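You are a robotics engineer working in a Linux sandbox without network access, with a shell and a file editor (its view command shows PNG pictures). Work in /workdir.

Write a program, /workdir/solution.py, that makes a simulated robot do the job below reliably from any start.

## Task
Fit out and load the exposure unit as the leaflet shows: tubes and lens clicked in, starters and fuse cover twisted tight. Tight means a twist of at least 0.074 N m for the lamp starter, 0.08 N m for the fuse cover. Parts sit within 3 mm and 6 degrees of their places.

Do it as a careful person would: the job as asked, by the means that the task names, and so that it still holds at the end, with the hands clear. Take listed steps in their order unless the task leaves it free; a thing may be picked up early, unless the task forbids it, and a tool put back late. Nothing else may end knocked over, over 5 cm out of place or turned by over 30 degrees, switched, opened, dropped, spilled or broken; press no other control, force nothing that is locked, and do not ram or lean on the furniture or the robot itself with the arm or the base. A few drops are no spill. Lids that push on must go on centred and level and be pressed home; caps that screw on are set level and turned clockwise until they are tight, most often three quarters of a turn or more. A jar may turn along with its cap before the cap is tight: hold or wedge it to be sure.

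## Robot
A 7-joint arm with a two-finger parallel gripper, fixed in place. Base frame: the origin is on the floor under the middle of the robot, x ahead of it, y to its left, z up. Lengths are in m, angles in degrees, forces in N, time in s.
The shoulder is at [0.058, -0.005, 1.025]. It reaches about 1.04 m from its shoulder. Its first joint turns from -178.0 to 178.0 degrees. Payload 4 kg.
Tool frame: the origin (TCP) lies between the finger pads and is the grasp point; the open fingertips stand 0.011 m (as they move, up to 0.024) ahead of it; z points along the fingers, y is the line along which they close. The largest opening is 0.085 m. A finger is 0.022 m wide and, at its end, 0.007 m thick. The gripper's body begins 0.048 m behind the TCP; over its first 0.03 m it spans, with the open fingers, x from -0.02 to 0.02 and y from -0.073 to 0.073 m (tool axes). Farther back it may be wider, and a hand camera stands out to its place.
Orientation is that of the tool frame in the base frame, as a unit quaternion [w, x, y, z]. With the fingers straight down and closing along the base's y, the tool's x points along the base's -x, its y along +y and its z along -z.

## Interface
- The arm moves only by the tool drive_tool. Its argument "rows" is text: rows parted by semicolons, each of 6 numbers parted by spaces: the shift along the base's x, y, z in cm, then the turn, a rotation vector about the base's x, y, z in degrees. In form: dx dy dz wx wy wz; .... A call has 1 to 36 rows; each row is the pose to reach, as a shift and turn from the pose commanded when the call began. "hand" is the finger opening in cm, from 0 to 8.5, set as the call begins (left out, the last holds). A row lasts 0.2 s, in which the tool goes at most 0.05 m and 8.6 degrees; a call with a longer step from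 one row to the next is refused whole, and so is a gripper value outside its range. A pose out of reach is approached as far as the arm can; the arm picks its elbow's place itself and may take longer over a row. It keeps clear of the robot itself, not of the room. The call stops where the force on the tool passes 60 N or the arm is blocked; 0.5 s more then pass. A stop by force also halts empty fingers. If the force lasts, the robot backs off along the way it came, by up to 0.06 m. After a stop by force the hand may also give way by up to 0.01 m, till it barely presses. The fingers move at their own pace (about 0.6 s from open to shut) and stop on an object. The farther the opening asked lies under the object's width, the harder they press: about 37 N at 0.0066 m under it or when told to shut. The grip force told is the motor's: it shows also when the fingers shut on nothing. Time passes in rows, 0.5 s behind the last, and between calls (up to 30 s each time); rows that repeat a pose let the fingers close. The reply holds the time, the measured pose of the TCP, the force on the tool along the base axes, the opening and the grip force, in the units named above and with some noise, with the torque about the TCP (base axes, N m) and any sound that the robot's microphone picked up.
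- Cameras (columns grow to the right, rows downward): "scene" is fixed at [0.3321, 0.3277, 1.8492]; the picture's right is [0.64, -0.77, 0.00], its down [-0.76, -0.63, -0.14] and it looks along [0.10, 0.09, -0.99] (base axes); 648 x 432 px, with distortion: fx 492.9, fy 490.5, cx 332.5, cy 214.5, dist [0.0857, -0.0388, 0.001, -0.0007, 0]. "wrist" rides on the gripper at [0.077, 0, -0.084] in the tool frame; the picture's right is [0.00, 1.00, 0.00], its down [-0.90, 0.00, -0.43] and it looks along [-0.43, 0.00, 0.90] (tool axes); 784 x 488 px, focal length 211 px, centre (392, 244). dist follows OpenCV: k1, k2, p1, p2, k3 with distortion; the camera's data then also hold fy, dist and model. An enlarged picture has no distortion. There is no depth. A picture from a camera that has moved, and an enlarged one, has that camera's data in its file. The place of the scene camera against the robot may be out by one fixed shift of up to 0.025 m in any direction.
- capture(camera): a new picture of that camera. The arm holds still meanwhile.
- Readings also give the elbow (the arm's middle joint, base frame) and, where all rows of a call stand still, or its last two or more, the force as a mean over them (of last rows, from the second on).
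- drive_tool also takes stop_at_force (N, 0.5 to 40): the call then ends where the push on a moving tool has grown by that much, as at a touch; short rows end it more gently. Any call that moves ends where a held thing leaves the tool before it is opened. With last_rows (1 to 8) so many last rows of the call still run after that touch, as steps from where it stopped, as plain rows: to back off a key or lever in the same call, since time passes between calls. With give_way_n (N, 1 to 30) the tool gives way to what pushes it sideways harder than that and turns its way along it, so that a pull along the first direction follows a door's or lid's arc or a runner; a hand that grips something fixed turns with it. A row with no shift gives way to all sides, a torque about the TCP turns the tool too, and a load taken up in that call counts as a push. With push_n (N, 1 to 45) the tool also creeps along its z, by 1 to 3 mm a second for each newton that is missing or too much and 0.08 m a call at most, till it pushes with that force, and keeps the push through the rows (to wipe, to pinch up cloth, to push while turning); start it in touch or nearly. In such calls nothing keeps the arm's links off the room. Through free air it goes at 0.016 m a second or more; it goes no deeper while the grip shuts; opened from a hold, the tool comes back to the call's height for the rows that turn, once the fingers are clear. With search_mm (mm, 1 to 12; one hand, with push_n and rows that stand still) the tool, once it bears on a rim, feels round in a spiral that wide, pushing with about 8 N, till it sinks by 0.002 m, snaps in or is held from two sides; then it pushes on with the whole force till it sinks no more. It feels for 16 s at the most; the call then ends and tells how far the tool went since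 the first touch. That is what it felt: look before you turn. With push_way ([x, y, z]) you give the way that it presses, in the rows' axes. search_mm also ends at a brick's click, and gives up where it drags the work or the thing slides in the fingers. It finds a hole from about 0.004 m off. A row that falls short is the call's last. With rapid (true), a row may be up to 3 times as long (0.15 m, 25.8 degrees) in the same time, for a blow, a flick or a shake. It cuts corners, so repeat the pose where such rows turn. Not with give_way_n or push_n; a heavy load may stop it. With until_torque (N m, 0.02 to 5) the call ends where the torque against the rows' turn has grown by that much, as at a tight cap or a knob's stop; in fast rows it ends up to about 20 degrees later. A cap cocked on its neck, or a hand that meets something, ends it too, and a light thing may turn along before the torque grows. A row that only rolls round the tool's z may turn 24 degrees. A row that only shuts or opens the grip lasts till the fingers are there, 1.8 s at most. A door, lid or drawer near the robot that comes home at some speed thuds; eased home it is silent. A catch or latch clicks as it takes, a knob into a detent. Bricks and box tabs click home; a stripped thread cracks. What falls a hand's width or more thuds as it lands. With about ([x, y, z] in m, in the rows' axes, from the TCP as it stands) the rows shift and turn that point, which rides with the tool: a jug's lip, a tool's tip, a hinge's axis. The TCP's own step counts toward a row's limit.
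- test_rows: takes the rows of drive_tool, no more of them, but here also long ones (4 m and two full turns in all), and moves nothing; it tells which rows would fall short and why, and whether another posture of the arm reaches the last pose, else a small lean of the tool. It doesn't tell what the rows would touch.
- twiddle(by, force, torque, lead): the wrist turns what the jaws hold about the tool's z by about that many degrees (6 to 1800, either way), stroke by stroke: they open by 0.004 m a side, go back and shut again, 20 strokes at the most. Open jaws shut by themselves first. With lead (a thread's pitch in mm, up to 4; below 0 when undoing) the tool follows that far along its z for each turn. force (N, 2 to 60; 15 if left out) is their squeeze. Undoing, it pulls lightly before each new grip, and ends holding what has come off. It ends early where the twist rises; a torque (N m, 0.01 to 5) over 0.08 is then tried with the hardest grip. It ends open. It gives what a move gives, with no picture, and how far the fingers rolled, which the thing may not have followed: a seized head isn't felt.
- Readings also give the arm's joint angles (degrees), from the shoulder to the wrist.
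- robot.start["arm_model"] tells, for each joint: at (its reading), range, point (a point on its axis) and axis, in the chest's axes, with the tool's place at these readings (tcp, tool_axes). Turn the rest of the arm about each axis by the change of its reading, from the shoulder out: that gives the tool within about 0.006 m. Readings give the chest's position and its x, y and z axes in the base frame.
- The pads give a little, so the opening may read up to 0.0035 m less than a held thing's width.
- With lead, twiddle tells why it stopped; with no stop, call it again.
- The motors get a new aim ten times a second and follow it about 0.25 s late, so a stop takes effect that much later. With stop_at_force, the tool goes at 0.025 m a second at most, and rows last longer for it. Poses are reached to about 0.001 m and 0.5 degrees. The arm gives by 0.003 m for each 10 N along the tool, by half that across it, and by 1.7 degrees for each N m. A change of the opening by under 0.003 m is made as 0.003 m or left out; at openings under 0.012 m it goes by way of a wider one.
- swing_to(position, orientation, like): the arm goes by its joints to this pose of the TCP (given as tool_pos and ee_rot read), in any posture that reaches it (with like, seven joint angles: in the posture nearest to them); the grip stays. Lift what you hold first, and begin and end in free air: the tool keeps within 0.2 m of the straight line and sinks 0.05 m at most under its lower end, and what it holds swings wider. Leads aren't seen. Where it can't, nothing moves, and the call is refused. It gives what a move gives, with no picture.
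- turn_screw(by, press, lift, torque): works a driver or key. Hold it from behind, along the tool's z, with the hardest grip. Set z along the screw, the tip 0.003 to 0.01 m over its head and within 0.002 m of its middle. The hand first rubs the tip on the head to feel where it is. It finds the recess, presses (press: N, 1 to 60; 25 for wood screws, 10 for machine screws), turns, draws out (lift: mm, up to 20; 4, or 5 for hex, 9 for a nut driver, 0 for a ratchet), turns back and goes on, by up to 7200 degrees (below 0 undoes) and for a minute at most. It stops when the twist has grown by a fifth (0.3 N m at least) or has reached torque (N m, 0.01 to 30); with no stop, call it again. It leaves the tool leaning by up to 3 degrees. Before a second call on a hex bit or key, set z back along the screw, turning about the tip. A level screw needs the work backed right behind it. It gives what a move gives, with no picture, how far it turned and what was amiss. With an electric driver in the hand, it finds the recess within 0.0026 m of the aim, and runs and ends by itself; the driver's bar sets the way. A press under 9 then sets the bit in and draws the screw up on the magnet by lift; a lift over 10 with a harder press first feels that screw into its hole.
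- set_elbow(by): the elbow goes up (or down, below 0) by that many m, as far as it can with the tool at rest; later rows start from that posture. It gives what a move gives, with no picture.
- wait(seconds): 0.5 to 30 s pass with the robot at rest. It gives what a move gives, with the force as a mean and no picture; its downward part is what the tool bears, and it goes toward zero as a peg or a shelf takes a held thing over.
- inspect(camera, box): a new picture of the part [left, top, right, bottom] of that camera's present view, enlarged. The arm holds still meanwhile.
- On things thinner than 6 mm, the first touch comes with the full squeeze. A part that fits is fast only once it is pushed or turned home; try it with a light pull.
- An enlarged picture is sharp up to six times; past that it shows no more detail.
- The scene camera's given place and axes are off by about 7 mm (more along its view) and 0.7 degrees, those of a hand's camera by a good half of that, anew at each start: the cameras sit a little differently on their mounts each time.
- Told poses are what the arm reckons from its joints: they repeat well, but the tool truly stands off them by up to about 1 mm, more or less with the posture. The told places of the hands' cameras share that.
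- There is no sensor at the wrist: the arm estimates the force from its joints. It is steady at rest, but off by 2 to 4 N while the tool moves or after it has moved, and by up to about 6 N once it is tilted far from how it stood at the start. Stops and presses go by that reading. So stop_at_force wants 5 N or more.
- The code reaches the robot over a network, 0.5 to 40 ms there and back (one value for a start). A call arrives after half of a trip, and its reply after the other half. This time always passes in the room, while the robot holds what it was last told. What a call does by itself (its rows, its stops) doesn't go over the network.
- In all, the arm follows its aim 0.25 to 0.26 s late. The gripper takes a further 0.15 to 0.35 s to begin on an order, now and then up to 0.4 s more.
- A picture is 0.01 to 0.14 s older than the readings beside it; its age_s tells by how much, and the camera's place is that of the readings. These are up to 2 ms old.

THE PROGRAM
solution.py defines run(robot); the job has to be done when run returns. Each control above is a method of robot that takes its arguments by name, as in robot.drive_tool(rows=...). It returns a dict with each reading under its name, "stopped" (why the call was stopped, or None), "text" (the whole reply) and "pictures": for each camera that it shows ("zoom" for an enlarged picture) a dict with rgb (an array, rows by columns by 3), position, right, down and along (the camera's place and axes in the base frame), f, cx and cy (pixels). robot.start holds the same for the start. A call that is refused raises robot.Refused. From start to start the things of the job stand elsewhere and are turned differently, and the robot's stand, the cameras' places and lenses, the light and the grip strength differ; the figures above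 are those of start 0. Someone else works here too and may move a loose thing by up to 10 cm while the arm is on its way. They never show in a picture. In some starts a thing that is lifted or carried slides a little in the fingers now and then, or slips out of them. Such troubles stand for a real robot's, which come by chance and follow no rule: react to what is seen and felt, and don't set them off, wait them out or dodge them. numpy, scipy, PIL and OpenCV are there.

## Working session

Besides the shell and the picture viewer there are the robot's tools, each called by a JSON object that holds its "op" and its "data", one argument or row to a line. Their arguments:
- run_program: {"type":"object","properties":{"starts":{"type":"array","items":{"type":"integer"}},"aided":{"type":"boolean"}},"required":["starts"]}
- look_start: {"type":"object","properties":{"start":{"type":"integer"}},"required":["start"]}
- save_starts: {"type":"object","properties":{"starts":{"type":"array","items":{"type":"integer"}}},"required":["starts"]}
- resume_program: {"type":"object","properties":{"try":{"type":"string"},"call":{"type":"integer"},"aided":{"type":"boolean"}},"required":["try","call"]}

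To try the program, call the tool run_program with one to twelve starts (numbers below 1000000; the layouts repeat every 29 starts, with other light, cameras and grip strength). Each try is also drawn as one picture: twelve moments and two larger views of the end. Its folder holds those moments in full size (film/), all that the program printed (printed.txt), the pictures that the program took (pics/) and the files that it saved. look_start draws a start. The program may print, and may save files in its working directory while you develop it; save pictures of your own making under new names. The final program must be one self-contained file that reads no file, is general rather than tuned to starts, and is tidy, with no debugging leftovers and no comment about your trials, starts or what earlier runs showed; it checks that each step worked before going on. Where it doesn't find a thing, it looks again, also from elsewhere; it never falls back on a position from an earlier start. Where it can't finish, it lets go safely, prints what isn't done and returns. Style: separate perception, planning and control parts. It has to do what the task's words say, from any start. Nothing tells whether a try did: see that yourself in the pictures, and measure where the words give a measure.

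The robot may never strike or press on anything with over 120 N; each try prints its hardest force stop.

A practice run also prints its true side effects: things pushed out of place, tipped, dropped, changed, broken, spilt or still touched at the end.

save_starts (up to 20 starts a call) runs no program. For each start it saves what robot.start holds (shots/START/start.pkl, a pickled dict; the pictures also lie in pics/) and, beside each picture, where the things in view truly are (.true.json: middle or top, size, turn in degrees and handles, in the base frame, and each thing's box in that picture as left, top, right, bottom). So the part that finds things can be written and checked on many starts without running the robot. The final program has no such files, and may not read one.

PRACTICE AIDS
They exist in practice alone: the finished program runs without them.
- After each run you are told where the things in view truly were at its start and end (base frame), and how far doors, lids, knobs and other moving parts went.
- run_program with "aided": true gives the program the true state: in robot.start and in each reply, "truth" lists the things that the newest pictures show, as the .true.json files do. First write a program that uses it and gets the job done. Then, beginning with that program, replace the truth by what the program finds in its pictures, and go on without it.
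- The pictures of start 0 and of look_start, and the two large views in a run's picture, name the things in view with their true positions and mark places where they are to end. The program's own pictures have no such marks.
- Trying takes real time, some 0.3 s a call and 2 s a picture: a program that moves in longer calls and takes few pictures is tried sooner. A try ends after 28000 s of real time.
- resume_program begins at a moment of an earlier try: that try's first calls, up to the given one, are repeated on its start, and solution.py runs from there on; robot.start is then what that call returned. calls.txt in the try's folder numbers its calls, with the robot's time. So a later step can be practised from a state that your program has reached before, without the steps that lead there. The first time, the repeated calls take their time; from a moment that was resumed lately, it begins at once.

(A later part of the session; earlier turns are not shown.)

```bash
cd /workdir; head -c 29000 src/c_perception.py
```

```text
# =====================================================================================
# Perception
# =====================================================================================

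LIKELY, SURE = 0.45, 0.72


class View:
    """One picture and the camera that took it. fingers: the solids of the hand that may show in it."""

    def __init__(self, rgb, focal, centre, camera, fingers=(), tint=np.zeros(3)):
        self.rgb, self.f, self.centre = np.asarray(rgb, np.float32), focal, np.array(centre)
        self.camera, self.fingers, self.tint = camera, list(fingers), tint
        smooth = cv2.GaussianBlur(self.rgb, (0, 0), 0.8)
        level = cv2.GaussianBlur(self.rgb, (0, 0), 3) + 20
        self.slopes = [cv2.Sobel(smooth, -1, dx, 1 - dx, scale=1 / 8) / level for dx in (1, 0)]
        self.grain = max(float(np.median(length(self.slopes[0][::4, ::4]))), 0.004)

    @staticmethod
    def of(picture, mount=np.eye(4), fingers=(), tint=np.zeros(3)):
        rgb, focal, centre = picture['rgb'], picture['f'], (picture['cx'], picture['cy'])
        if 'dist' in picture:
            lens = np.array([[focal, 0, centre[0]], [0, picture.get('fy', focal), centre[1]], [0, 0, 1]])
            plain = np.array([[focal, 0, centre[0]], [0, focal, centre[1]], [0, 0, 1]])
            rgb = cv2.undistort(np.ascontiguousarray(rgb), lens, np.array(picture['dist'], float), None, plain)
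        told = frame(picture['right'], picture['down'], picture['along'], np.array(picture['position']) * 1000)
        return View(rgb, focal, centre, told @ mount, fingers, tint)

    def window(self, point, radius, pixel):
        """The neighbourhood of a point, resampled to pixels of the given size."""
        zoom, half = 1 / (pixel * self.scale(point)), int(radius / pixel)
        corner = self.project(point) * zoom - half
        source = cv2.GaussianBlur(self.rgb, (0, 0), max(0.4 / zoom, 0.3))
        rgb = cv2.warpAffine(source, np.c_[np.eye(2) * zoom, -corner], (2 * half + 1,) * 2, borderMode=cv2.BORDER_REPLICATE)
        return View(rgb, self.f * zoom, self.centre * zoom - corner, self.camera, self.fingers, self.tint)

    def colours(self, points):
        columns, rows = np.clip(np.rint(self.project(points)), 0, np.array(self.rgb.shape[1::-1]) - 1).astype(int).T
        return self.rgb[rows, columns]

    @property
    def eye(self):
        return place(self.camera)

    def project(self, points):
        p = (points - self.eye) @ self.camera[:3, :3]
        return p[..., :2] * (self.f / np.maximum(p[..., 2:], 1)) + self.centre

    def scale(self, points):
        """Pixels per mm at the points."""
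        return self.f / np.maximum((points - self.eye) @ self.camera[:3, 2], 1)

    def frames(self, points, border=3):
        pixels = self.project(points)
        return ((pixels > border) & (pixels < np.array(self.rgb.shape[1::-1]) - 1 - border)).all(-1)

    def shows(self, points, blockers=(), border=3):
        """Which of the points (one row each) are in the picture and not covered."""
        seen = self.frames(points, border)
        seen[seen] = ~hidden(self.eye, points[seen], self.fingers + list(blockers))
        return seen


def sample(image, pixels):
    """Image values at a two-dimensional array of pixel positions."""
    return cv2.remap(image, pixels.astype(np.float32), None, cv2.INTER_LINEAR, borderMode=cv2.BORDER_CONSTANT)


def hues(rgb):
    logs = np.log(rgb + 8)
    return np.stack([logs[..., 0] - logs[..., 1], logs[..., 2] - logs[..., 1], logs.mean(-1)], -1)


def paintedness(rgb, tint):
    """For each paint, how much more a colour looks like it than like the bench."""
    miss = ((hues(rgb) - tint).astype(np.float32)[..., None, :] - PAINTS[:, :3]) / PAINTS[:, 3:]
    likeness = np.exp(-0.5 * (miss * miss).sum(-1))
    backdrop = likeness[..., [BLUE, PLY, BAIZE]]
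    rival = backdrop.sum(-1, keepdims=True) + 0.05 + likeness
    rival[..., [BLUE, PLY, BAIZE]] -= backdrop
    return likeness / rival


def tint_of(views, bench):
    """The light's colour and the camera's gain, from the blue of the control panel."""
    points = apply(bench, grid(spaced(112, 200, 4), spaced(-98, 98, 4), [PANEL]))
    colours = np.vstack([view.colours(points)[view.shows(points)] for view in views])
    return np.median(hues(colours), 0) - PAINTS[BLUE, :3]


class Probe:
    """The picture's edges found across a shape's outline, within a reach."""

    def __init__(self, view, shape, pose, reach, blockers=()):
        points, tangents = shape.outline(pose, view.eye)
        seen = view.shows(points, blockers)
        self.view, self.points = view, points[seen]
        self.count = len(self.points)
        if not self.count:
            return
        pixels = view.project(self.points)
        along = view.project(self.points + tangents[seen]) - pixels
        self.weight, along = np.minimum(length(along) / 8, 1), normed(along)
        across = along[:, ::-1] * [-1, 1]
        scale = view.scale(self.points)
        self.reach = np.clip(reach * np.median(scale), 2.5, 90)
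        offsets = np.arange(-np.ceil(self.reach) - 2, np.ceil(self.reach) + 2.5)
        strip = pixels[:, None] + across[:, None] * offsets[:, None]
        gx, gy = (sum(sample(slope, strip + along[:, None] * k) for k in (-2, 0, 2)) / 3 for slope in view.slopes)
        strength = length(gx * across[:, None, :1] + gy * across[:, None, 1:])
        sideways = length(gx * along[:, None, :1] + gy * along[:, None, 1:])[:, 1:-1]
        before, here, after = strength[:, :-2], strength[:, 1:-1], strength[:, 2:]
        is_peak = (here >= before) & (here > after) & (here > 2.5 * view.grain) & (here > 1.8 * sideways)
        self.offsets = offsets[1:-1] + is_peak * 0.5 * (before - after) / np.minimum(before - 2 * here + after, -1e-6)
        self.peaks = is_peak * here / (here + 8 * view.grain)
        depthward = -((pixels - view.centre) * across).sum(1) / view.f
        self.slope = np.column_stack([across, depthward]) @ view.camera[:3, :3].T * scale[:, None]

    def motion(self, about):
        """Pixels across the outline per mm and degree that the shape moves."""
        return np.hstack([self.slope, np.radians(np.cross(self.points - about, self.slope))])

    def match(self, expected, width):
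        """The best edge near each expected offset, and the trust that it deserves."""
        miss = (self.offsets - expected[:, None]) / width
        best = (self.peaks * np.exp(-0.5 * miss ** 2)).argmax(1)
        rows = np.arange(self.count)
        return self.offsets[rows, best], self.peaks[rows, best] / (1 + 2 * miss[rows, best] ** 2) ** 2

    def tally(self, expected, width):
        """For each row of expected offsets, how much of the outline lies near an edge."""
        columns = self.peaks.shape[1]
        nearby = cv2.dilate(self.peaks.astype(np.float32), np.ones((1, 2 * int(width) + 1)))
        nearby = cv2.GaussianBlur(nearby, (0, 1), max(width / 2, 0.5)) * self.weight[:, None].astype(np.float32)
        index = np.clip(np.rint(expected + (columns - 1) / 2), 0, columns - 1).astype(np.int32)
        return nearby.ravel()[index + np.arange(self.count, dtype=np.int32) * columns].sum(1)


def search(shape, pose, views, steps, grain, blockers=()):
    """The pose, out of small steps from the given one, whose outline best lies on edges. grain: their spacing."""
    reach = length(steps[:, :3]).max() + np.radians(length(steps[:, 3:]).max()) * shape.radius + grain
    score = np.zeros(len(steps))
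    for view in views:
        probe = Probe(view, shape, pose, reach, blockers)
        if probe.count:
            expected = steps.astype(np.float32) @ probe.motion(place(pose)).T.astype(np.float32)
            score += probe.tally(expected, 0.5 * grain * np.median(view.scale(probe.points)))
    return stepped(pose, steps[score.argmax()])


def solve(probes, jacobians, stiffness, pull):
    """The parameter step that best lays the outlines on edges; the prior is stiffness @ step = pull."""
    step = np.zeros(stiffness.shape[1])
    for share in np.geomspace(1, 0.25, 10):
        A, b = stiffness.T @ stiffness, stiffness.T @ pull
        for probe, J in zip(probes, jacobians):
            offsets, trust = probe.match(J @ step, max(probe.reach * share, 1))
            weighted = J.T * (trust * probe.weight)
            A, b = A + weighted @ J, b + weighted @ offsets
        step = np.linalg.solve(A, b)
    return step


def refine(shape, pose, views, spread, reach, blockers=(), pivot=None):
    """Fits a shape's pose to the edges in the views. spread: how far off it may be along and about the pivot's axes."""
    pivot, lever = shift(place(pose)) if pivot is None else pivot, np.eye(6)
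    lever[:3, 3:] = np.radians(np.cross(np.eye(3), place(pivot) - place(pose))).T
    stiffness = np.kron(np.eye(2), pivot[:3, :3].T) @ lever / np.array(spread)[:, None]
    start = pose
    for each in (reach, reach / 2, min(reach / 4, 0.8)):
        probes = [p for p in (Probe(view, shape, pose, each, blockers) for view in views) if p.count]
        pose = stepped(pose, solve(probes, [p.motion(place(pose)) for p in probes], stiffness,
                                   stiffness @ step_between(pose, start)))
    return pose


def support(shape, pose, views, blockers=()):
    """The share of a shape's outline that lies on edges, and how many pixels of outline are seen."""
    found = total = 0
    for view in views:
        probe = Probe(view, shape, pose, 0.5, blockers)
        if probe.count:
            found += (probe.weight * np.minimum(2 * probe.match(np.zeros(probe.count), probe.reach)[1], 1)).sum()
            total += probe.weight.sum()
    return found / max(total, 1e-6), total * 8


def locate_unit(bench, views, reach, blockers=()):
    """The bench's pose as the views have it, up to a reach from the given one."""
    for span, grain in ((reach, max(reach / 6, 1)), (2, 0.7)):
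        across = spaced(-span, span, grain)
        steps = grid(across, across, across[::2], [0], [0], across[::2] / 4)
        bench = search(UNIT, bench, views, steps, grain, blockers)
    spread = 0.7 if len(views) == 1 else 0.01
    return refine(UNIT, bench, views, (3, 3, 3, spread, spread, 1), 1.5, blockers)


def track_unit(bench, views, blockers):
    """The unit's pose after it may have been nudged along the board."""
    fits = []
    for span in (0, 6, 25):
        across = spaced(-span, span, max(span / 8, 1))
        start = search(UNIT, bench, views, grid(across, across, [0], [0], [0], across / 3), max(span / 8, 1), blockers)
        found = refine(UNIT, start, views, (2, 2, 0.01, 0.001, 0.001, 0.7), 2 + span / 10, blockers)
        fits.append((support(UNIT, found, views, blockers)[0] - span / 500, found))
    return max(fits, key=lambda fit: fit[0])[1]


def adjust(bench, views, sightings):
    """Fits the bench's pose and the wrist camera's mount to each view's own sighting. Returns both."""
    spread = np.r_[20, 20, 20, 0.01, 0.01, 5, 6, 6, 6, 1, 1, 1, np.tile([0.25] * 3 + [0.03] * 3, len(views))]
    probes = [Probe(view, UNIT, seen, 0.5) for view, seen in zip(views, sightings)]
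    matches = [probe.match(np.zeros(probe.count), 1.5) for probe in probes]
    mount = np.eye(4)
    for _ in range(3):
        A, b = np.diag(spread ** -2), np.zeros(len(spread))
        b[6:12] = step_between(mount, np.eye(4)) / spread[6:12] ** 2
        for k, (view, seen, probe, (offsets, trust)) in enumerate(zip(views, sightings, probes, matches)):
            J = np.zeros((probe.count, len(spread)))
            J[:, :6] = probe.motion(place(seen))
            J[:, 6:12] = J[:, 12 + 6 * k:18 + 6 * k] = -probe.motion(view.eye) @ np.kron(np.eye(2), view.camera[:3, :3])
            expected = view.camera @ inverse(view.camera @ mount) @ bench
            weighted = J.T * (trust * probe.weight)
            A, b = A + weighted @ J, b + weighted @ (offsets - J[:, :6] @ step_between(seen, expected))
        step = np.linalg.solve(A, b)
        bench, mount = stepped(bench, step[:6]), stepped(mount, step[6:12])
    return bench, mount


def calibration(bench, views):
    """The bench's exact pose and the error of the wrist camera's mount, from views all round the unit."""
    sightings = [locate_unit(bench, [view], 12) for view in views]
    for _ in range(2):
        supports = np.array([support(UNIT, seen, [view])[0] for seen, view in zip(sightings, views)])
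        good = np.flatnonzero(supports > 0.8 * np.median(supports))
        bench, mount = adjust(bench, [views[k] for k in good], [sightings[k] for k in good])
        sightings = [locate_unit(view.camera @ inverse(view.camera @ mount) @ bench, [view], 2) for view in views]
    return bench, mount


def resemblance(shape, pose, views, blockers=()):
    """From 0 to 1, how well the views show the shape at this pose, by its edges and its paints."""
    agreement, area = np.zeros(len(PAINTS)), np.zeros(len(PAINTS))
    for view in views:
        points, areas, paints = shape.skin(pose, view.eye)
        seen = view.shows(points, blockers)
        if seen.any():
            likeness = paintedness(view.colours(points[seen]), view.tint)[np.arange(seen.sum()), paints[seen]]
            agreement += np.bincount(paints[seen], likeness * areas[seen], len(PAINTS))
            area += np.bincount(paints[seen], areas[seen], len(PAINTS))
    if area.sum() < 60:
        return 0.0
    weight = np.sqrt(area) * np.where(np.arange(len(PAINTS)) == METAL, 0.3, 1)
    paint = weight @ (agreement / np.maximum(area, 1e-6)) / weight.sum()
    return support(shape, pose, views, blockers)[0] * min(0.25 + paint * 1.25, 1)


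def spill(kind, pose, views):
    """How much the surroundings of a supposed part have its paints too, as they do on a cloth or a label."""
    solids, likenesses = moved(kind.shape.solids, pose), [np.zeros(1)]
    halo = np.vstack([solid.grown(4).shell(kind.shape.radius / 4) for solid in solids])
    for view in views:
        beside = view.frames(halo) & ~hidden(view.eye, 2 * halo - view.eye, [solid.grown(1.5) for solid in solids])
        likenesses.append(paintedness(view.colours(halo[beside]), view.tint)[:, kind.keys].max(1))
    return np.concatenate(likenesses).mean()


def paint_map(kind, points, views, fixtures, known, beyond):
    """For each point, how much of the kind's key paints shows there, leaving out known things up to so far beyond it."""
    total, count = np.zeros(len(points)), np.zeros(len(points))
    for view in views:
        seen = np.flatnonzero(view.frames(points))
        likeness = paintedness(view.colours(points[seen]), view.tint)[:, kind.keys].sum(1)
        clear, painted = np.ones(len(seen), bool), points[seen[likeness > 0.1]]
        clear[likeness > 0.1] = (view.shows(painted, fixtures)
                                 & ~hidden(view.eye, painted + beyond * normed(painted - view.eye), known))
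        total[seen] += likeness * clear
        count[seen] += clear
    return total / np.maximum(count, 1)


def seeds(kind, bench, views, fixtures, others, region, anywhere):
    """Bench points near which the kind's key paints show, the likeliest first."""
    cell = 2 if kind.shape.radius < 25 else 4
    size = int((2 if kind.square else 1.4) * kind.radius / cell) | 1
    xs, ys = (np.arange(low, high, cell) for low, high in region)
    floor = grid(xs, ys, [0.0])
    floor[:, 2] = ground(floor)
    points, scores = floor + Z * np.array(kind.levels)[:, None, None], []
    known = [solid.grown(2) for thing in others for solid in thing.solids]
    for layer in points:
        score = paint_map(kind, apply(bench, layer), views, fixtures, known, 0 if anywhere else 60)
        score = cv2.blur(np.float32(score * ((floor[:, 2] <= 0) | anywhere)).reshape(len(xs), -1), (size, size))
        scores.append(score if kind.square else cv2.morphologyEx(score, cv2.MORPH_TOPHAT, np.ones((4 * size + 1,) * 2)))
    points, scores = points.reshape(-1, 3), np.ravel(scores)
    for _ in range(2 * kind.count + 10 + 15 * anywhere):
        best = scores.argmax()
        if scores[best] < 0.1:
            return
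        yield points[best]
        scores[length(points[:, :2] - points[best, :2]) < max(kind.radius * 1.5, 14, kind.half * 0.5)] = 0


def evidence(window):
    """Per pixel: the likeness to each paint, then the edge strength in eight directions."""
    gx, gy = window.slopes
    edges = [length(gx * np.cos(a) + gy * np.sin(a)) for a in np.arange(8, dtype=np.float32) * np.pi / 8]
    edges = [np.maximum(a - b, 0) / (a + 0.06) for a, b in zip(edges, edges[4:] + edges[:4])]
    return np.dstack([paintedness(window.rgb, window.tint), cv2.dilate(np.dstack(edges), np.ones((2, 2)))])


def guesses(kind, bench, seed, views, blockers, count=3):
    """The resting poses at a bench point that best fit the views."""
    pixel = float(np.clip(kind.shape.radius / 30, 0.6, 2))
    span = 66 if kind is TUBE else 14 + 0.4 * kind.radius
    offsets = grid(*[spaced(-span, span, min(2.5 * pixel, 3))] * 2, [0.0])
    centre = apply(bench, seed)
    windows = [view.window(centre, kind.shape.radius + 1.2 * span + 12, pixel) for view in views]
    maps, ranked = [evidence(window) for window in windows], []
    for turn in resting_turns(kind):
        near = offsets if kind.square else offsets[kind.shape.solids[0].distance(offsets @ turn[:3, :3]) < 9]
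        spots, body = near + seed * [1, 1, 0], apply(turn, kind.shape.patches[:40, :3]) * [0.8, 0.8, 1]
        lowest = apply(turn, kind.shape.edges[:, :3])[:, 2].min()
        spots[:, 2] = (ground(spots[:, None] + body) - body[:, 2]).max(1) + body[:, 2].min() - lowest + kind.perch
        pose, score, weight = bench @ shift(seed) @ turn, np.zeros(len(spots)), 1e-6
        for view, window, layers in zip(views, windows, maps):
            outline, tangents = kind.shape.outline(pose, view.eye)
            skin, areas, paints = kind.shape.skin(pose, view.eye)
            along = window.project(outline + tangents) - window.project(outline)
            directions = np.rint(np.arctan2(along[:, 1], along[:, 0]) * 8 / np.pi + 4).astype(int) % 8
            a, b = evenly(length(along), 60), evenly(areas / np.sqrt(np.bincount(paints, areas)[paints]), 60)
            points, layer = np.vstack([outline[a], skin[b]]), np.r_[directions[a] + len(PAINTS), paints[b]]
            seen = view.shows(points, blockers)
            moves = window.project(apply(bench, spots)) - window.project(centre)
            strides = np.array([1, len(layers)]) * layers.shape[2]
            index = np.rint(window.project(points[seen])).astype(int) @ strides + layer[seen]
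            score += layers.take(index + (np.rint(moves).astype(int) @ strides)[:, None], mode='clip').sum(1)
            weight += 0.7 * seen.sum() + 0.3 * len(seen)
        ranked.append((score.max() / weight, bench @ shift(spots[score.argmax()]) @ turn))
    ranked.sort(key=lambda entry: -entry[0])
    DEBUG(kind,seed,ranked[:3]) #DBG
    return [pose for score, pose in ranked[:count] if score > max(0.88 * ranked[0][0], 0.25)]


def evenly(weights, count):
    """Indices of so many samples, spread by weight."""
    return np.searchsorted(np.cumsum(weights), (np.arange(count) + 0.5) / count * weights.sum())


def settle(kind, bench, pose):
    """The pose exactly level and on the ground, if the part is about so; else None."""
    axis = pose[:3, 2]
    ideal = np.sign(axis[2]) * Z if abs(axis[2]) > 0.7 else normed(axis * [1, 1, 0])
    local = inverse(bench) @ aligning(axis, ideal, place(pose)) @ pose
    rise = ground(place(local)) + (kind.half + kind.perch if abs(axis[2]) > 0.7 else kind.radius - 0.2) - local[2, 3]
    if angle(axis, ideal) < 120 / kind.shape.radius and abs(rise) < 2.5:
        return bench @ shift(rise * Z) @ local
    return None


def pin_down(kind, bench, pose, views, blockers, spread=4.0):
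    """Fits a part from a rough pose. Returns the pose and its resemblance."""
    twist = np.degrees(spread / kind.shape.radius)
    pose = refine(kind.shape, pose, views, [spread] * 3 + [twist] * 3, spread, blockers)
    rivals = {COVER: [spin(Z * a) for a in (0, 15)], TUBE: [shift(Z * a) for a in (0, -4, 4, -12, 12)]}.get(kind)
    if rivals:
        pose = max((refine(kind.shape, pose @ T, views, (2, 2, 2, 5, 5, 10), 1.5, blockers) for T in rivals),
                   key=lambda each: resemblance(kind.shape, each, views, blockers))
    score, level = resemblance(kind.shape, pose, views, blockers), settle(kind, bench, pose)
    if level is not None:
        level = refine(kind.shape, level, views, (2, 2, 0.05, 0.03, 0.03, twist), 1.2, blockers)
        level_score = resemblance(kind.shape, level, views, blockers)
        if level_score > score - 0.04:
            return level, level_score
    return pose, score


def follow_up(kind, pose, views, blockers):
    """Fits a part that may have crept a little along the ground. Returns the pose and its resemblance."""
    pose = refine(kind.shape, pose, views, (3, 3, 0.2, 0.3, 0.3, np.degrees(3 / kind.shape.radius)), 3, blockers)
    return pose, resemblance(kind.shape, pose, views, blockers)


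def in_hand(kind, pose, tool, view, blockers):
    """Fits a part between the fingers, where it may sag, slide down, swing or be squashed. Returns its pose and a score."""
    twist, pads = min(np.degrees(2 / kind.shape.radius), 3), tool @ shift(15 * Z)
    sags = spaced(-5, 5, 0.5) if kind in (GLASS, SCREEN) else [0]
    down = normed(np.cross(tool[:3, 1], np.cross(tool[:3, 1], Z)))
    slides = [down * far + np.cross(tool[:3, 1], down) * off for far, off in grid(*[spaced(-15, 15, 1.5)] * 2)
              if far >= 0 and abs(off) <= 3 + 0.7 * far * (not kind.square)]

    def fit(shape, swing=None):
        has_slid, start = swing is not None, spin(tool[:3, 1] * (swing or 0), place(pads)) @ pose
        steps = [step_between(start, spin(tool[:3, 0] * sag, place(pads)) @ start) for sag in sags]
        steps = np.array([step + np.r_[slide, 0, 0, 0] for step in steps for slide in (slides if has_slid else [0 * Z])])
        play = 2 if has_slid else 0.1 if kind.square else 1
        found = refine(shape, search(shape, start, [view], steps, 1.5, blockers), [view],
                       (play, min(play, 0.7), play, twist / 2, 2 * twist, twist), 2.5, blockers, pads)
        score = (resemblance(shape, found, [view], blockers) + support(shape, found, [view], blockers)[0]) / 2
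        return score - 0.06 * has_slid, found, shape

    closing = tool[:3, 1] @ pose[:3, :3]
    shapes = [kind.shape.squeezed(closing, factor) for factor in spaced(0.74, 1, 0.02)] if kind is PAD else [kind.shape]
    fits = sorted(map(fit, shapes), key=lambda each: -each[0])
    shapes = [shape for _, _, shape in fits[:3]]
    for swing in np.array([0, 1, -1, 2, -2, 3, -3, 4, -4]) * 3 * twist:
        if max(each[0] for each in fits) < SURE + 0.04:
            fits += [fit(shape, swing) for shape in shapes]
    score, found, _ = max(fits, key=lambda each: each[0])
    sight = normed(place(pose) - view.eye)
    vague = np.clip((place(found) - place(pose)) @ sight, -1.5, 1.5) * (not kind.square)
    return shift(-vague * sight) @ found, score


def seat_seen(seat, world, views):
    """The pose of a seat as the views have it: on the unit or, for a weight, on the pad's pin."""
    if seat.kind is RING:
        pad = next(thing for thing in world.things if thing.kind is PAD)
        pose = refine(PAD.shape, pad.pose, views, (1, 1, 0.2, 0.2, 0.2, 1), 1.5, world.parts(pad))
        return shift((place(pose) - place(world.bench)) * [1, 1, 0]) @ world.bench @ seat.pose
    return refine(UNIT, world.bench, views, (1, 1, 0.02, 0.01, 0.01, 0.1), 1.5, world.parts()) @ seat.pose


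def outline_of(kind, pose, margin):
    """Points that a picture must take in to show a part and a margin round it."""
    return np.vstack([solid.grown(margin).shell(25) for solid in moved(kind.shape.solids, pose)])


def best_views(views, point, blockers, count=3):
    seeing = [view for view in views if view.shows(point[None], blockers, 6)[0]]
    return sorted(seeing, key=lambda view: -view.scale(point) * normed(view.eye - point)[2] ** 2)[:count]


def detect(kind, wanted, bench, views, fixtures, others, region, anywhere=False):
    """Up to so many parts of a kind in a region of the bench; with anywhere, also on the unit and on other things."""
    found, blockers = [], fixtures + [solid for thing in others for solid in thing.solids]
    for seed in seeds(kind, bench, views, fixtures, others, region, anywhere):
        point = apply(bench, seed)
        near = best_views(views, point, blockers)
        if not near or any(gap(point[None], thing.solids) < 6 for thing in found if thing.score > SURE):
            continue
        fits = [pin_down(kind, bench, pose, near, blockers) for pose in guesses(kind, bench, seed, near, blockers)]
        DEBUG(kind,seed,[f[::-1] for f in fits]) #DBG
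        if fits:
            pose, score = max(fits, key=lambda fit: fit[1])
            found = distinct(found + [Thing(kind, pose, score * (1 - spill(kind, pose, near) ** 1.5))], others)
        if sum(thing.score > SURE for thing in found) >= wanted:
            break
    return found[:wanted]


def distinct(candidates, others):
    """The convincing candidates that don't take the room of a better one or of another thing."""
    kept = []
    for thing in sorted(candidates, key=lambda each: -each.score):
        core = np.vstack([solid.grown(-3).shell(8) for solid in thing.solids])
        if thing.score > LIKELY and gap(core, [s for other in kept + others for s in other.solids]) > 0:
            kept.append(thing)
    return kept


def rough_bench(views, centre, span, headings, cell):
    """The bench pose, level with a point and round it, at which a blue case best lies on a yellow board."""
    half = int(530 / cell)
    pattern = grid(*[np.arange(-half, half + 1) * cell] * 2, [0.0])
    axis = np.arange(-int(span / cell) - half, int(span / cell) + half + 1) * cell
    layers, ranked = [], []
    for level in (PANEL, 0):
        points = centre + grid(axis, axis, [level])
        total, count = np.zeros(len(points)), np.zeros(len(points))
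        for view in views:
            seen = view.frames(points)
            red, blue, _ = (hues(view.colours(points[seen])) - np.median(hues(view.rgb[::8, ::8]), (0, 1))).T
            total[seen] += np.clip(blue - red, -0.25, 0.25)
            count[seen] += 1
        layers.append((total / np.maximum(count, 1)).reshape(len(axis), -1).astype(np.float32))
    for turn in headings:
        surface = ground(apply(spin(-Z * turn), pattern)).reshape(2 * half + 1, -1)
        case, board = (np.float32(surface == level) for level in (PANEL, 0))
        score = (cv2.matchTemplate(layers[0], case / case.sum(), cv2.TM_CCORR)
                 - cv2.matchTemplate(layers[1], board / board.sum(), cv2.TM_CCORR))
        at = axis[half + np.array(np.unravel_index(score.argmax(), score.shape))]
        ranked.append((score.max(), shift(centre + np.r_[at, 0]) @ spin(Z * turn)))
    return max(ranked, key=lambda entry: entry[0])[1]


def sight_bench(bench, views):
    """The bench's pose from wide wrist views, some cm and degrees from the given one, and how well it fits."""
    headings = heading(bench[:3, 0]) + np.arange(-8, 9, 1.5)
    fits = [locate_unit(rough_bench(views, place(bench) + Z * rise, 120, headings, 5), views, 12) for rise in range(-48, 49, 16)]
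    supports = [support(UNIT, fit, views)[0] for fit in fits]
    return fits[np.argmax(supports)], max(supports)
```

```bash
cd /workdir; cat src/d_planning.py
```

```text
# =====================================================================================
# Planning
# =====================================================================================

SHOULDER = np.array([60.0, 0, 1025])
UPPER_ARM, FOREARM, WRIST = 420.8, 314.3, 309.5
DOWN = spin(X * 180)
STAND_OFF, HOVER = 45, 14
TWIST_STEP = 15


class Seat:
    """Where a part belongs in the bench frame.

    depth: how far the part goes in. stroke: the last of that way, which takes a press or a twist.
    torque, turn: the twist that locks it. slack: the last of the way, which it may drop.
    """

    def __init__(self, kind, at, depth, stroke=0.0, torque=0.0, turn=0, slack=0):
        self.kind, self.pose = kind, shift(at) @ spin(Y * 90 * (kind is TUBE))
        self.depth, self.stroke, self.torque, self.turn, self.slack = depth, stroke, torque, turn, slack
        self.clicks, self.pitch = stroke > 0 and not turn, stroke * 360 / max(turn, 1)

    def miss(self, bench, pose):
        """How far a part is from the seat; under 1 it is in it."""
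        step = step_between(pose, nearest_likeness(self.kind, bench @ self.pose, pose))
        return max(length(step[:3]) / 2.6, length(step[3:]) / min(np.degrees(2.6 / self.kind.shape.radius), 5))


SEATS = [*(Seat(TUBE, (0, y, 26.5), 18, stroke=1) for y in CLIP_ROWS),
         *(Seat(STARTER, (*at, 65), 8.5, stroke=1, torque=0.074, turn=90) for at in SOCKETS),
         Seat(FUSE, (*POST, 67), 24.5, slack=5), Seat(LENS, (*STUB, 58), 9, stroke=2),
         Seat(COVER, (*POST, 78), 23, stroke=4, torque=0.08, turn=720),
         Seat(GLASS, (0, 0, 56.5), 7), Seat(SCREEN, (0, 0, 64.2), 14), Seat(PAD, (0, 0, 90.2), 24),
         Seat(RING, (0, 0, 89), 46.5), Seat(RING, (0, 0, 105), 30.5)]


class World:
    """What is known of the bench and the things on it."""

    def __init__(self, bench):
        self.bench, self.things, self.forgotten, self.doubted = bench, [], [], []

    @property
    def fixtures(self):
        return moved(UNIT.solids + BOARD.solids[:2], self.bench)

    @property
    def canopy(self):
        """The room that any loose part may take, wherever it has been moved to."""
        return Solid.box((-700, 800), (-300, 200), (-20, 72)).moved(self.bench)

    def shift_bench(self, bench):
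        """Takes a new pose for the unit, and the fitted parts along with it."""
        for thing in self.things:
            if thing.fitted:
                thing.pose = bench @ inverse(self.bench) @ thing.pose
        self.bench = bench

    def local(self, point):
        return apply(inverse(self.bench), point)

    def loose(self, kind=None):
        return [thing for thing in self.things if not thing.fitted and kind in (None, thing.kind)]

    def missing(self, kind):
        return kind.count - sum(thing.kind is kind for thing in self.things)

    def forget(self, thing, doubted=False):
        self.things.remove(thing)
        self.forgotten.append(thing)
        self.doubted += [thing] * doubted

    def phantoms(self, kind):
        """What was twice taken for such a part and was none at a close look."""
        doubted = [thing for thing in self.doubted if thing.kind is kind]
        return [a for a in doubted if sum(length(place(a.pose) - place(b.pose)) < 12 for b in doubted) > 1]

    def others(self, thing):
        return [other for other in self.things if other is not thing]

    def parts(self, without=None):
        return [solid for thing in self.others(without) for solid in thing.solids]

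    def blockers(self, without=None):
        return self.fixtures + self.parts(without)

    def uprights(self, without=None):
        """All that stands up from the board and the table."""
        return self.parts(without) + moved(UNIT.solids + BOARD.solids[1:] + KEEP_OUT, self.bench)

    def obstacles(self, without=None):
        return self.uprights(without) + moved([BOARD.solids[0], TABLE_TOP], self.bench)

    def supposing(self, things):
        """The same bench with other things on it."""
        world = World(self.bench)
        world.things = things
        return world


def posture(tools):
    """The distance from shoulder to wrist and the seven joint angles, with the elbow up."""
    x, z = tools[..., :3, 0], tools[..., :3, 2]
    way = tools[..., :3, 3] - z * WRIST - SHOULDER
    span, along, side = length(way), normed(way), normed(np.cross(Z, way))
    bend = np.arccos(np.clip((span ** 2 + FOREARM ** 2 - UPPER_ARM ** 2) / (2 * span * FOREARM), -1, 1))[..., None]
    forearm = along * np.cos(bend) - np.cross(along, side) * np.sin(bend)
    upper_arm, hinge = normed(way - forearm * FOREARM), normed(np.cross(forearm, z))
    joints = [np.arctan2(way[..., 1], way[..., 0]), np.arctan2(dot(upper_arm, np.cross(side, Z)), upper_arm[..., 2]),
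              0 * span, np.arccos(np.clip(dot(upper_arm, forearm), -1, 1)),
              -np.arctan2(dot(z, side), dot(z, np.cross(side, forearm))), np.arccos(np.clip(dot(z, forearm), -1, 1)),
              np.arctan2(dot(x, hinge), dot(x, np.cross(z, hinge)))]
    return span, np.degrees(np.stack(joints, -1))


def ramp(value, easy, limit):
    """A cost that is 0 up to the easy value, 1 at the limit and endless beyond it."""
    share = np.maximum((value - easy) / (limit - easy), 0)
    return np.where(share > 1, np.inf, share ** 2)


def strain(tools):
    span, joints = posture(tools)
    swivel, bend, roll = np.abs(np.moveaxis(joints[..., 4:], -1, 0))
    return (ramp(span, 680, 727) + ramp(span, 350, 285) + ramp(swivel, 45, 100) + ramp(bend, 35, 15)
            + ramp(bend, 92, 110) + ramp(roll, 100, 150))


def tilt(tools):
    return np.degrees(np.arccos(np.clip(-tools[..., 2, 2], -1, 1)))


def hand_cloud(opening, closed=None):
    """Points on the hand; with the finger tips also where they stand when closed to the second opening."""
    sections = [(opening, back) for back in (0, 3, 7, 13, 20, 28, 38, 49, 62, 78)] + [(closed or opening, 0)]
    points = []
    for width, back in sections:
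        wide, thick = np.interp(back, [38, 49], [11, 19.5]), np.interp(back, [0, 7, 49, 78], [7, 12, 31, 31 + (85 - width) / 5])
        level = finger_lead(width) + 11 - back
        points.append(Solid.box((-wide, wide), (width / 2, width / 2 + thick), (level, level)).shell(6 + back / 12))
    points = np.vstack(points)
    return np.vstack([points, points * [1, -1, 1], BODY_CLOUD])


BODY_CLOUD = np.vstack([solid.shell(40 if solid.is_round else 18) for solid in HAND_BODY])


def clearances(cloud, tools, solids, enough=10.0):
    """For each tool pose and solid, the room between them; the hand's body counts as a little bigger than it is."""
    points = (cloud @ tools[:, :3, :3].transpose(0, 2, 1) + tools[:, None, :3, 3]).reshape(-1, 3)
    allowance = np.clip(-0.06 * cloud[:, 2], 0, 6)
    room = np.full((len(tools), len(solids)), enough)
    extents = [np.abs(solid.pose[:3, :3]) @ solid.half + enough + 6 for solid in solids]
    for k, (solid, extent) in enumerate(zip(solids, extents)):
        near = np.flatnonzero(points[:, 2] < solid.pose[2, 3] + extent[2])
        for axis in (0, 1):
            near = near[np.abs(points[near, axis] - solid.pose[axis, 3]) < extent[axis]]
        np.minimum.at(room[:, k], near // len(cloud), solid.distance(points[near]) - allowance[near % len(cloud)])
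    return room


def awkwardness(cloud, tools, obstacles, steepest):
    """The cost of working at each of the tool poses: for lean, reach and nearness to things."""
    cost = 1.5 * ramp(tilt(tools), 0, steepest) + strain(tools)
    cost += np.maximum(strain(shift(40 * Z) @ tools), strain(tools @ shift(-STAND_OFF * Z)))
    flat, tools = cost.reshape(-1), tools.reshape(-1, 4, 4)
    for points in (cloud[cloud[:, 2] > cloud[:, 2].max() - 2], cloud):
        open_ones = np.flatnonzero(np.isfinite(flat))
        for batch in np.array_split(open_ones, len(open_ones) * len(points) // 200000 + 1):
            room = clearances(points, tools[batch], obstacles)
            flat[batch] += np.where(room.min(1) < 0.8, np.inf, (points is cloud) * (2 / np.maximum(room, 0.8) - 0.2).sum(1))
    return cost


class Grips:
    """The ways to hold a kind of part: tool poses in the part's frame, with their costs.

    face: the points (x, z) that the pads may bear on. noses: how far down the part the pads may reach.
    bites: how far they may reach past the part's axis.
    """

    def __init__(self, width, face, noses, slants, bites=(), sides=(np.eye(4),), balance=None):
        self.width, tip = width, finger_lead(width) + 11
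        face, tools, holds, offsets = np.insert(face, 1, 0, axis=1), [], [], []
        for slant in slants:
            sine, cosine = np.sin(np.radians(slant)), np.cos(np.radians(slant))
            for nose in noses:
                for bite in [11 * cosine + 5 * sine] + list(bites) * (slant >= 25):
                    tool = shift(11 * cosine - bite, 0, nose + 11 * sine) @ spin(Y * slant) @ DOWN @ shift(-tip * Z)
                    for side in sides:
                        flipped = side[2, 2] < 0
                        x, _, z = apply(inverse(tool), face * (-1 if flipped else 1)).T
                        bearing = np.clip(np.min([11 - np.abs(x), tip - z, z - tip + 37], 0) / 2.5, 0, 1)
                        for roll in (0, 180):
                            tools.append(side @ tool @ spin(Z * roll))
                            holds.append(bearing.sum())
                            offsets.append(side[2, 3] / 3 + (balance is not None and bearing @ face[:, balance] / max(bearing.sum(), 1)))
        holds = np.array(holds) / min(max(holds), 16 * len(set(face[:, 0])))
        costs = 2.5 * ramp(holds, 1, 0.2) + (np.array(offsets) / 6) ** 2
        self.tools, self.costs = np.array(tools)[np.isfinite(costs)], costs[np.isfinite(costs)]


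def axis_line(low, high):
    return grid([0.0], np.arange(low, high + 0.5))


def bar_face(low, high):
    return grid(np.arange(-20, 21, 2.0), np.arange(low, high + 0.5))


ANY_SLANT, EITHER_END = [0, 8, 16, 24, 31, 38, 45, 52, 60, 75, 90], [np.eye(4), spin(Y * 180)]
GRIPS = {
    TUBE: Grips(15.8, axis_line(-50, 50), [-11], [90, 80, 70, 60], [6.3, 8.5], balance=2,
                sides=[shift(Z * along) for along in (0, -24, 24)]),
    STARTER: Grips(21.2, axis_line(-15, 15), [-11, -5, -1, 4], ANY_SLANT, [6, 8.5], EITHER_END),
    FUSE: Grips(10.2, axis_line(-18, 18), [-11, -4, 2, 5, 8], ANY_SLANT, [3.4, 4.1]),
    LENS: Grips(21, axis_line(-10, 2), [-14, -8, -6.5, -4.5], ANY_SLANT, [6, 8.5], EITHER_END),
    COVER: Grips(27, axis_line(-14, 13), [-11, -6, -1], ANY_SLANT, [8.5, 11], EITHER_END),
    RING: Grips(52, axis_line(-8, 8), [-6, -4], ANY_SLANT[:-2]),
    PAD: Grips(14, axis_line(-6, 34), [4, 12], ANY_SLANT[:6], sides=[spin(Z * a) for a in range(0, 90, 15)]),
    GLASS: Grips(14, bar_face(-4, 8), [-3.5, -0.5], ANY_SLANT[:5], balance=0,
                 sides=[spin(Z * a) @ shift(90 * Y) @ spin(Z * b) for a in range(0, 360, 90) for b in (0, 180)]),
    SCREEN: Grips(18, bar_face(-9, 13), [-8, -2, 2.5], ANY_SLANT[:6], balance=0,
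                  sides=[shift(71 * Y) @ spin(Z * b) for b in (0, 180)])}


def likenesses(kind, pose):
    """The poses in which a part looks and fits the same, in anticlockwise order about its axis."""
    if not kind.square:
        axis = pose[:3, 2]
        side = normed(np.cross(Z, axis)) if abs(axis[2]) < 0.999 else pose[:3, 1]
        pose = frame(np.cross(side, axis), side, axis, place(pose))
    step = 360 if kind is GLASS else 90 if kind.square else 7.5 if kind is TUBE else TWIST_STEP
    return np.array([pose @ end @ spin(Z * a) for end in EITHER_END[:1 + (kind in REVERSIBLE)]
                     for a in np.arange(0, 360, step)])


def nearest_likeness(kind, pose, present):
    """The likeness of a pose that takes the least turn from the present one."""
    if kind.square:
        return min(likenesses(kind, pose), key=lambda each: length(step_between(present, each)[3:]))
    axis = pose[:3, 2] * (np.sign(pose[:3, 2] @ present[:3, 2]) if kind in REVERSIBLE else 1)
    return shift(place(pose) - place(present)) @ aligning(present[:3, 2], axis, place(present)) @ present


class Move:
    """One pick and place. start and goal are poses of the part, grip is the tool's pose in the part's frame."""

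    def __init__(self, thing, start, grip, goal, seat, cost):
        self.thing, self.start, self.grip, self.goal, self.seat, self.cost = thing, start, grip, goal, seat, cost


class Planner:
    """Finds the next move for one thing; for one that is in the hand, with the grip that it has."""

    def __init__(self, world, thing, grip=None):
        self.world, self.thing, self.kind, self.at_least = world, thing, thing.kind, 0
        self.obstacles, grips = world.obstacles(thing), GRIPS[thing.kind]
        self.cloud = hand_cloud(grips.width + 8, grips.width)
        if grip is not None:
            self.grips, self.costs, self.starts = grip[None], np.zeros(1), thing.pose[None]
            return
        starts = likenesses(self.kind, thing.pose)
        costs = awkwardness(self.cloud, starts @ grips.tools[:, None], self.obstacles, 62) + grips.costs[:, None]
        usable = np.isfinite(costs.min(1))
        self.grips, self.costs, self.starts = grips.tools[usable], costs.min(1)[usable], starts[costs.argmin(1)[usable]]

    def move_to(self, pose, seat=None):
        """The cheapest move to a pose, or None."""
        goals = likenesses(self.kind, pose)
        twisted = seat is not None and seat.torque > 0
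        tools = shift(Z * (seat.slack if seat else 0)) @ goals @ self.grips[:, None]
        costs = awkwardness(self.cloud, tools, self.obstacles, 33 if twisted else 62)
        if twisted:
            ahead = np.maximum.accumulate([np.roll(costs, k, 1) for k in range(9)])
            costs = np.minimum(ahead[8], ahead[3] + 1.5)
        costs = costs + self.costs[:, None]
        if not np.isfinite(costs).any():
            return None
        grip, goal = np.unravel_index(costs.argmin(), costs.shape)
        return Move(self.thing, self.starts[grip], self.grips[grip], goals[goal], seat, costs.min())

    def free_spots(self, count):
        """Roomy places on the board, within easy reach and not far from the thing."""
        size, world = self.kind.shape.radius, self.world
        spots = apply(world.bench, grid(*(spaced(low + size + 20, high - size - 20, 12) for low, high in (BOARD_X, BOARD_Y)), [0]))
        room = gap(spots[:, None] + Z * 14, world.uprights(self.thing)) - size
        cost = (2 * ramp(room, 70, 10) + length(spots - place(self.thing.pose)) / 300
                + ramp(np.abs(length((spots - SHOULDER)[:, :2]) - 560), 60, 200))
        cost[length(spots - place(self.thing.pose)) < self.at_least] = np.inf
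        for _ in range(count):
            best = cost.argmin()
            if np.isfinite(cost[best]):
                yield spots[best]
            cost[length(spots - spots[best]) < 55] = np.inf

    def standing(self):
        """Moves that stand the thing upright on a free spot."""
        if self.kind is not TUBE:
            for spot in self.free_spots(4):
                yield self.move_to(shift(spot + Z * self.kind.half - place(self.world.bench)) @ self.world.bench)

    def lying(self):
        """Moves that lay the thing on a free spot, with its top where a leaning hand can get at it."""
        reaching = spin(Y * -45) @ DOWN @ np.array([shift(-20 * Z) @ spin(Z * roll) for roll in (0, 180)])
        for spot in self.free_spots(0 if self.kind.square else 3):
            outward, along = heading(spot - SHOULDER), heading(self.world.bench[:3, 0])
            for turn in [along] if self.kind is TUBE else outward + np.array([115, 150, 210, 245]):
                pose = shift(spot + Z * self.kind.radius) @ spin(Z * turn) @ spin(Y * 90)
                move = self.move_to(pose)
                if move:
                    move.cost += min(awkwardness(self.cloud, pose @ reaching, self.world.uprights(self.thing), 62).min(), 6)
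                    yield move

    def toward(self, seat):
        """The move into the seat or else, where that is awkward, one to where the thing can be gripped better."""
        upright = self.kind is TUBE or (abs if self.kind in REVERSIBLE else float)(self.thing.pose[2, 2]) > 0.85
        direct = self.move_to(self.world.bench @ seat.pose, seat)
        if direct and (upright or direct.cost < 6):
            return direct
        staged = cheapest(self.standing())
        if staged:
            staged.cost += 3
        return cheapest([direct, staged]) or cheapest(self.lying())

    def aside(self, at_least=0):
        """A move to a free spot that is at least so far away."""
        self.at_least = at_least
        return cheapest(self.standing()) or cheapest(self.lying())

    def hindrance(self, seat):
        """A loose neighbour that can be moved and alone keeps the thing from being taken, or None."""
        world, centre = self.world, place(self.thing.pose)
        for other in sorted(world.loose(), key=lambda other: gap(centre[None], other.solids))[:4]:
            if other is not self.thing and Planner(world.supposing(world.others(other)), self.thing).toward(seat):
                if Planner(world, other).aside(90):
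                    return other
        return None

    def way_out(self, seat):
        """The shortest level roll that takes a lying thing to where it can be gripped, or None."""
        world, pose = self.world, self.thing.pose
        shell = np.vstack([solid.grown(-1.5).shell(5) for solid in self.thing.solids])
        ways = [side * normed(np.cross(Z, pose[:3, 2])) for side in (1, -1) if abs(pose[2, 2]) < 0.15]
        for distance in (7, 11, 16, 22, 30):
            ways = [way for way in ways if gap(shell + way * distance, self.obstacles) > 0
                    and gap(apply(shift(way * (distance + 8) - Z * self.kind.radius) @ pose, [[0, 0, 0]]), self.obstacles) < 2]
            for way in ways:
                rolled = Thing(self.kind, shift(way * distance) @ pose)
                if Planner(world.supposing(world.others(self.thing) + [rolled]), rolled).toward(seat):
                    return way * (distance + 2)
        return None

    def rolling(self, roll):
        """Where the shut fingers bear on top of the lying thing and how they then move, to roll it that way; or None."""
        way, top = normed(roll), place(self.thing.pose) + Z * self.kind.radius
        for behind in (7, 3, 0, -3):
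            stroke = way * 2 * min(length(roll), behind + 7)
            tools = np.array([shift(top - way * behind + Z * 7 * abs(np.sin(np.radians(lean)))) @ spin(way * lean)
                              @ leaning(0 * Z, heading(way * side)) @ shift(-Z * (finger_lead(0) + 11))
                              for lean in range(-40, 41, 10) for side in (1, -1)])
            costs = sum(awkwardness(hand_cloud(0), shift(stroke * share) @ tools, self.obstacles, 62) for share in (0, 1))
            if np.isfinite(costs.min()):
                return tools[costs.argmin()], stroke
        return None


def cheapest(moves):
    return min(filter(None, moves), key=lambda move: move.cost, default=None)


def widest_opening(tool, width, obstacles):
    """The finger opening for a grip: wide, as far as there is room."""
    for opening in np.minimum(width + np.array([24, 18, 13]), 85):
        if clearances(hand_cloud(opening), (tool @ shift(-2 * Z))[None], obstacles).min() > 2.5:
            return opening
    return width + 9


def twist_range(tool, axis_point, width, obstacles):
    """How far the hand can turn clockwise, and anticlockwise, about an upright axis."""
    cloud, angles = hand_cloud(width + 8, width), np.arange(5, 305, 5)
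    limits = []
    for way in (-1, 1):
        tools = np.array([spin(Z * way * a, axis_point) @ tool for a in angles])
        free = np.isfinite(strain(tools)) & (clearances(cloud, tools, obstacles).min(1) > 0.5)
        limits.append(5 * np.argmin(np.r_[free, False]))
    return limits


def twist(tool, axis_point, degrees, pitch):
    """Poses that turn the tool clockwise about an upright axis, going down with a thread's pitch."""
    angles = np.linspace(0, degrees, int(abs(degrees) / 7.5) + 2)[1:]
    return [shift(-Z * pitch * a / 360) @ spin(-Z * a, axis_point) @ tool for a in angles]


def twisted_by(start, end, most):
    """The clockwise turn about the upright between two poses, known to be from about 0 to most."""
    turn = end[:3, :3] @ start[:3, :3].T
    return most / 2 + wrapped(-heading(turn[:, 0]) - most / 2)


def leaning(lean, facing):
    """The tool pointing down with the camera toward a heading, then leant by a rotation vector."""
    return spin(lean) @ spin(Z * facing) @ DOWN


def attitude(tool, last_joint):
    """The lean and the heading of a tool pose; the heading counts whole turns as the last joint does."""
    lean = normed(np.cross(-Z, tool[:3, 2])) * tilt(tool)
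    near = heading(place(tool) - tool[:3, 2] * WRIST - SHOULDER) + last_joint
    return lean, near + wrapped(heading((spin(-lean) @ tool)[:3, 0]) - near)


def eased(tool):
    """The tool leant about its TCP until the wrist is neither too far from the shoulder nor too near."""
    for _ in range(40):
        span = posture(tool)[0]
        if 280 <= span <= 728:
            break
        tool = spin(normed(np.cross(place(tool) - SHOULDER, Z)) * np.sign(span - 500), place(tool)) @ tool
    return tool


def straight(start, goal, pace, swing=8.0):
    """Poses along the straight way, at most so many mm and degrees apart."""
    step = step_between(start, goal)
    count = int(max(length(step[:3]) / pace, length(step[3:]) / swing)) + 1
    return [stepped(start, step * k / count) for k in range(1, count + 1)]


def route(start, last_joint, goal, cloud, obstacles, pace):
    """Poses that lead up, across at the lowest safe height, and down."""
    ends = np.array([np.r_[place(tool), *lean, facing] for tool, (lean, facing) in
                     ((start, attitude(start, last_joint)), (goal, attitude(goal, posture(goal)[1][6])))])
    way = ends[1] - ends[0]
    count = int(max(length(way[:3]) / pace, (length(way[3:6]) + abs(way[6])) / 7.5)) + 1
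    line = [shift(row[:3]) @ leaning(row[3:6], row[6]) for row in np.linspace(*ends, count + 1)]
    for level in ends[:, 2].min() + np.arange(0, 400, 12):
        across = [eased(shift(Z * max(level - tool[2, 3], 0)) @ tool) for tool in line]
        dense = [pose for a, b in zip(across, across[1:]) for pose in straight(a, b, 14, 4)]
        if clearances(cloud, np.array(across[:1] + dense), obstacles, 11.0).min() > 10:
            break
    poses = straight(start, across[0], 20)
    poses += poses[-1:] + [pose for a, b in zip(across, across[1:]) for pose in straight(a, b, 45)]
    return poses + poses[-1:] + straight(across[-1], goal, 14)


def viewpoint(target, eye, mount, present, obstacles, cloud, facing=None):
    """A tool pose that brings the wrist camera near the given eye point, with the target well in view."""
    outward = heading(target - SHOULDER)
    leans = [lean for lean in grid(*[np.arange(-48, 49, 12)] * 2, [0]) if length(lean) < 62]
    facings = outward + np.arange(-135, 136, 22.5) if facing is None else facing + np.arange(-45, 46, 15)
    turns = np.array([spin(lean) for lean in leans])[:, None] @ np.array([leaning(0 * Z, f) for f in facings])
    inward = -spin(Z * outward)[:3, 0]
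    offsets = np.array([inward * a + Z * b for a in (0, 30, 60, 100, 150, 220, -40, -90) for b in (0, 35, 70)])
    tools = np.repeat(turns[None], len(offsets), 0)
    tools[..., :3, 3] = (eye + offsets)[:, None, None] - turns[..., :3, :3] @ place(mount)
    ray = np.einsum('o...ij,oi->o...j', tools[..., :3, :3], normed(target - eye - offsets))
    cost = (strain(tools) + 0.5 * ramp(tilt(tools), 0, 62) + (length(offsets) / 40)[:, None, None]
            + ramp(np.abs(ray[..., 0]), 0, 0.2) + ramp(np.abs(ray[..., 1]), 0, 0.6) + ramp(ray[..., 2], 0.7, 0.6))
    if facing is None:
        cost += 0.6 * (1 - tools[..., :3, 0] @ present[:3, 0])
    else:
        cost += ((facings - facing) / 20) ** 2
    tools = tools.reshape(-1, 4, 4)[np.argsort(cost, None)[:min(np.isfinite(cost).sum(), 600)]]
    for batch in np.array_split(tools, 20):
        clear = batch[clearances(cloud, batch, obstacles, 16.0).min(1) > 15]
        if len(clear):
            return clear[0]
    return None
```

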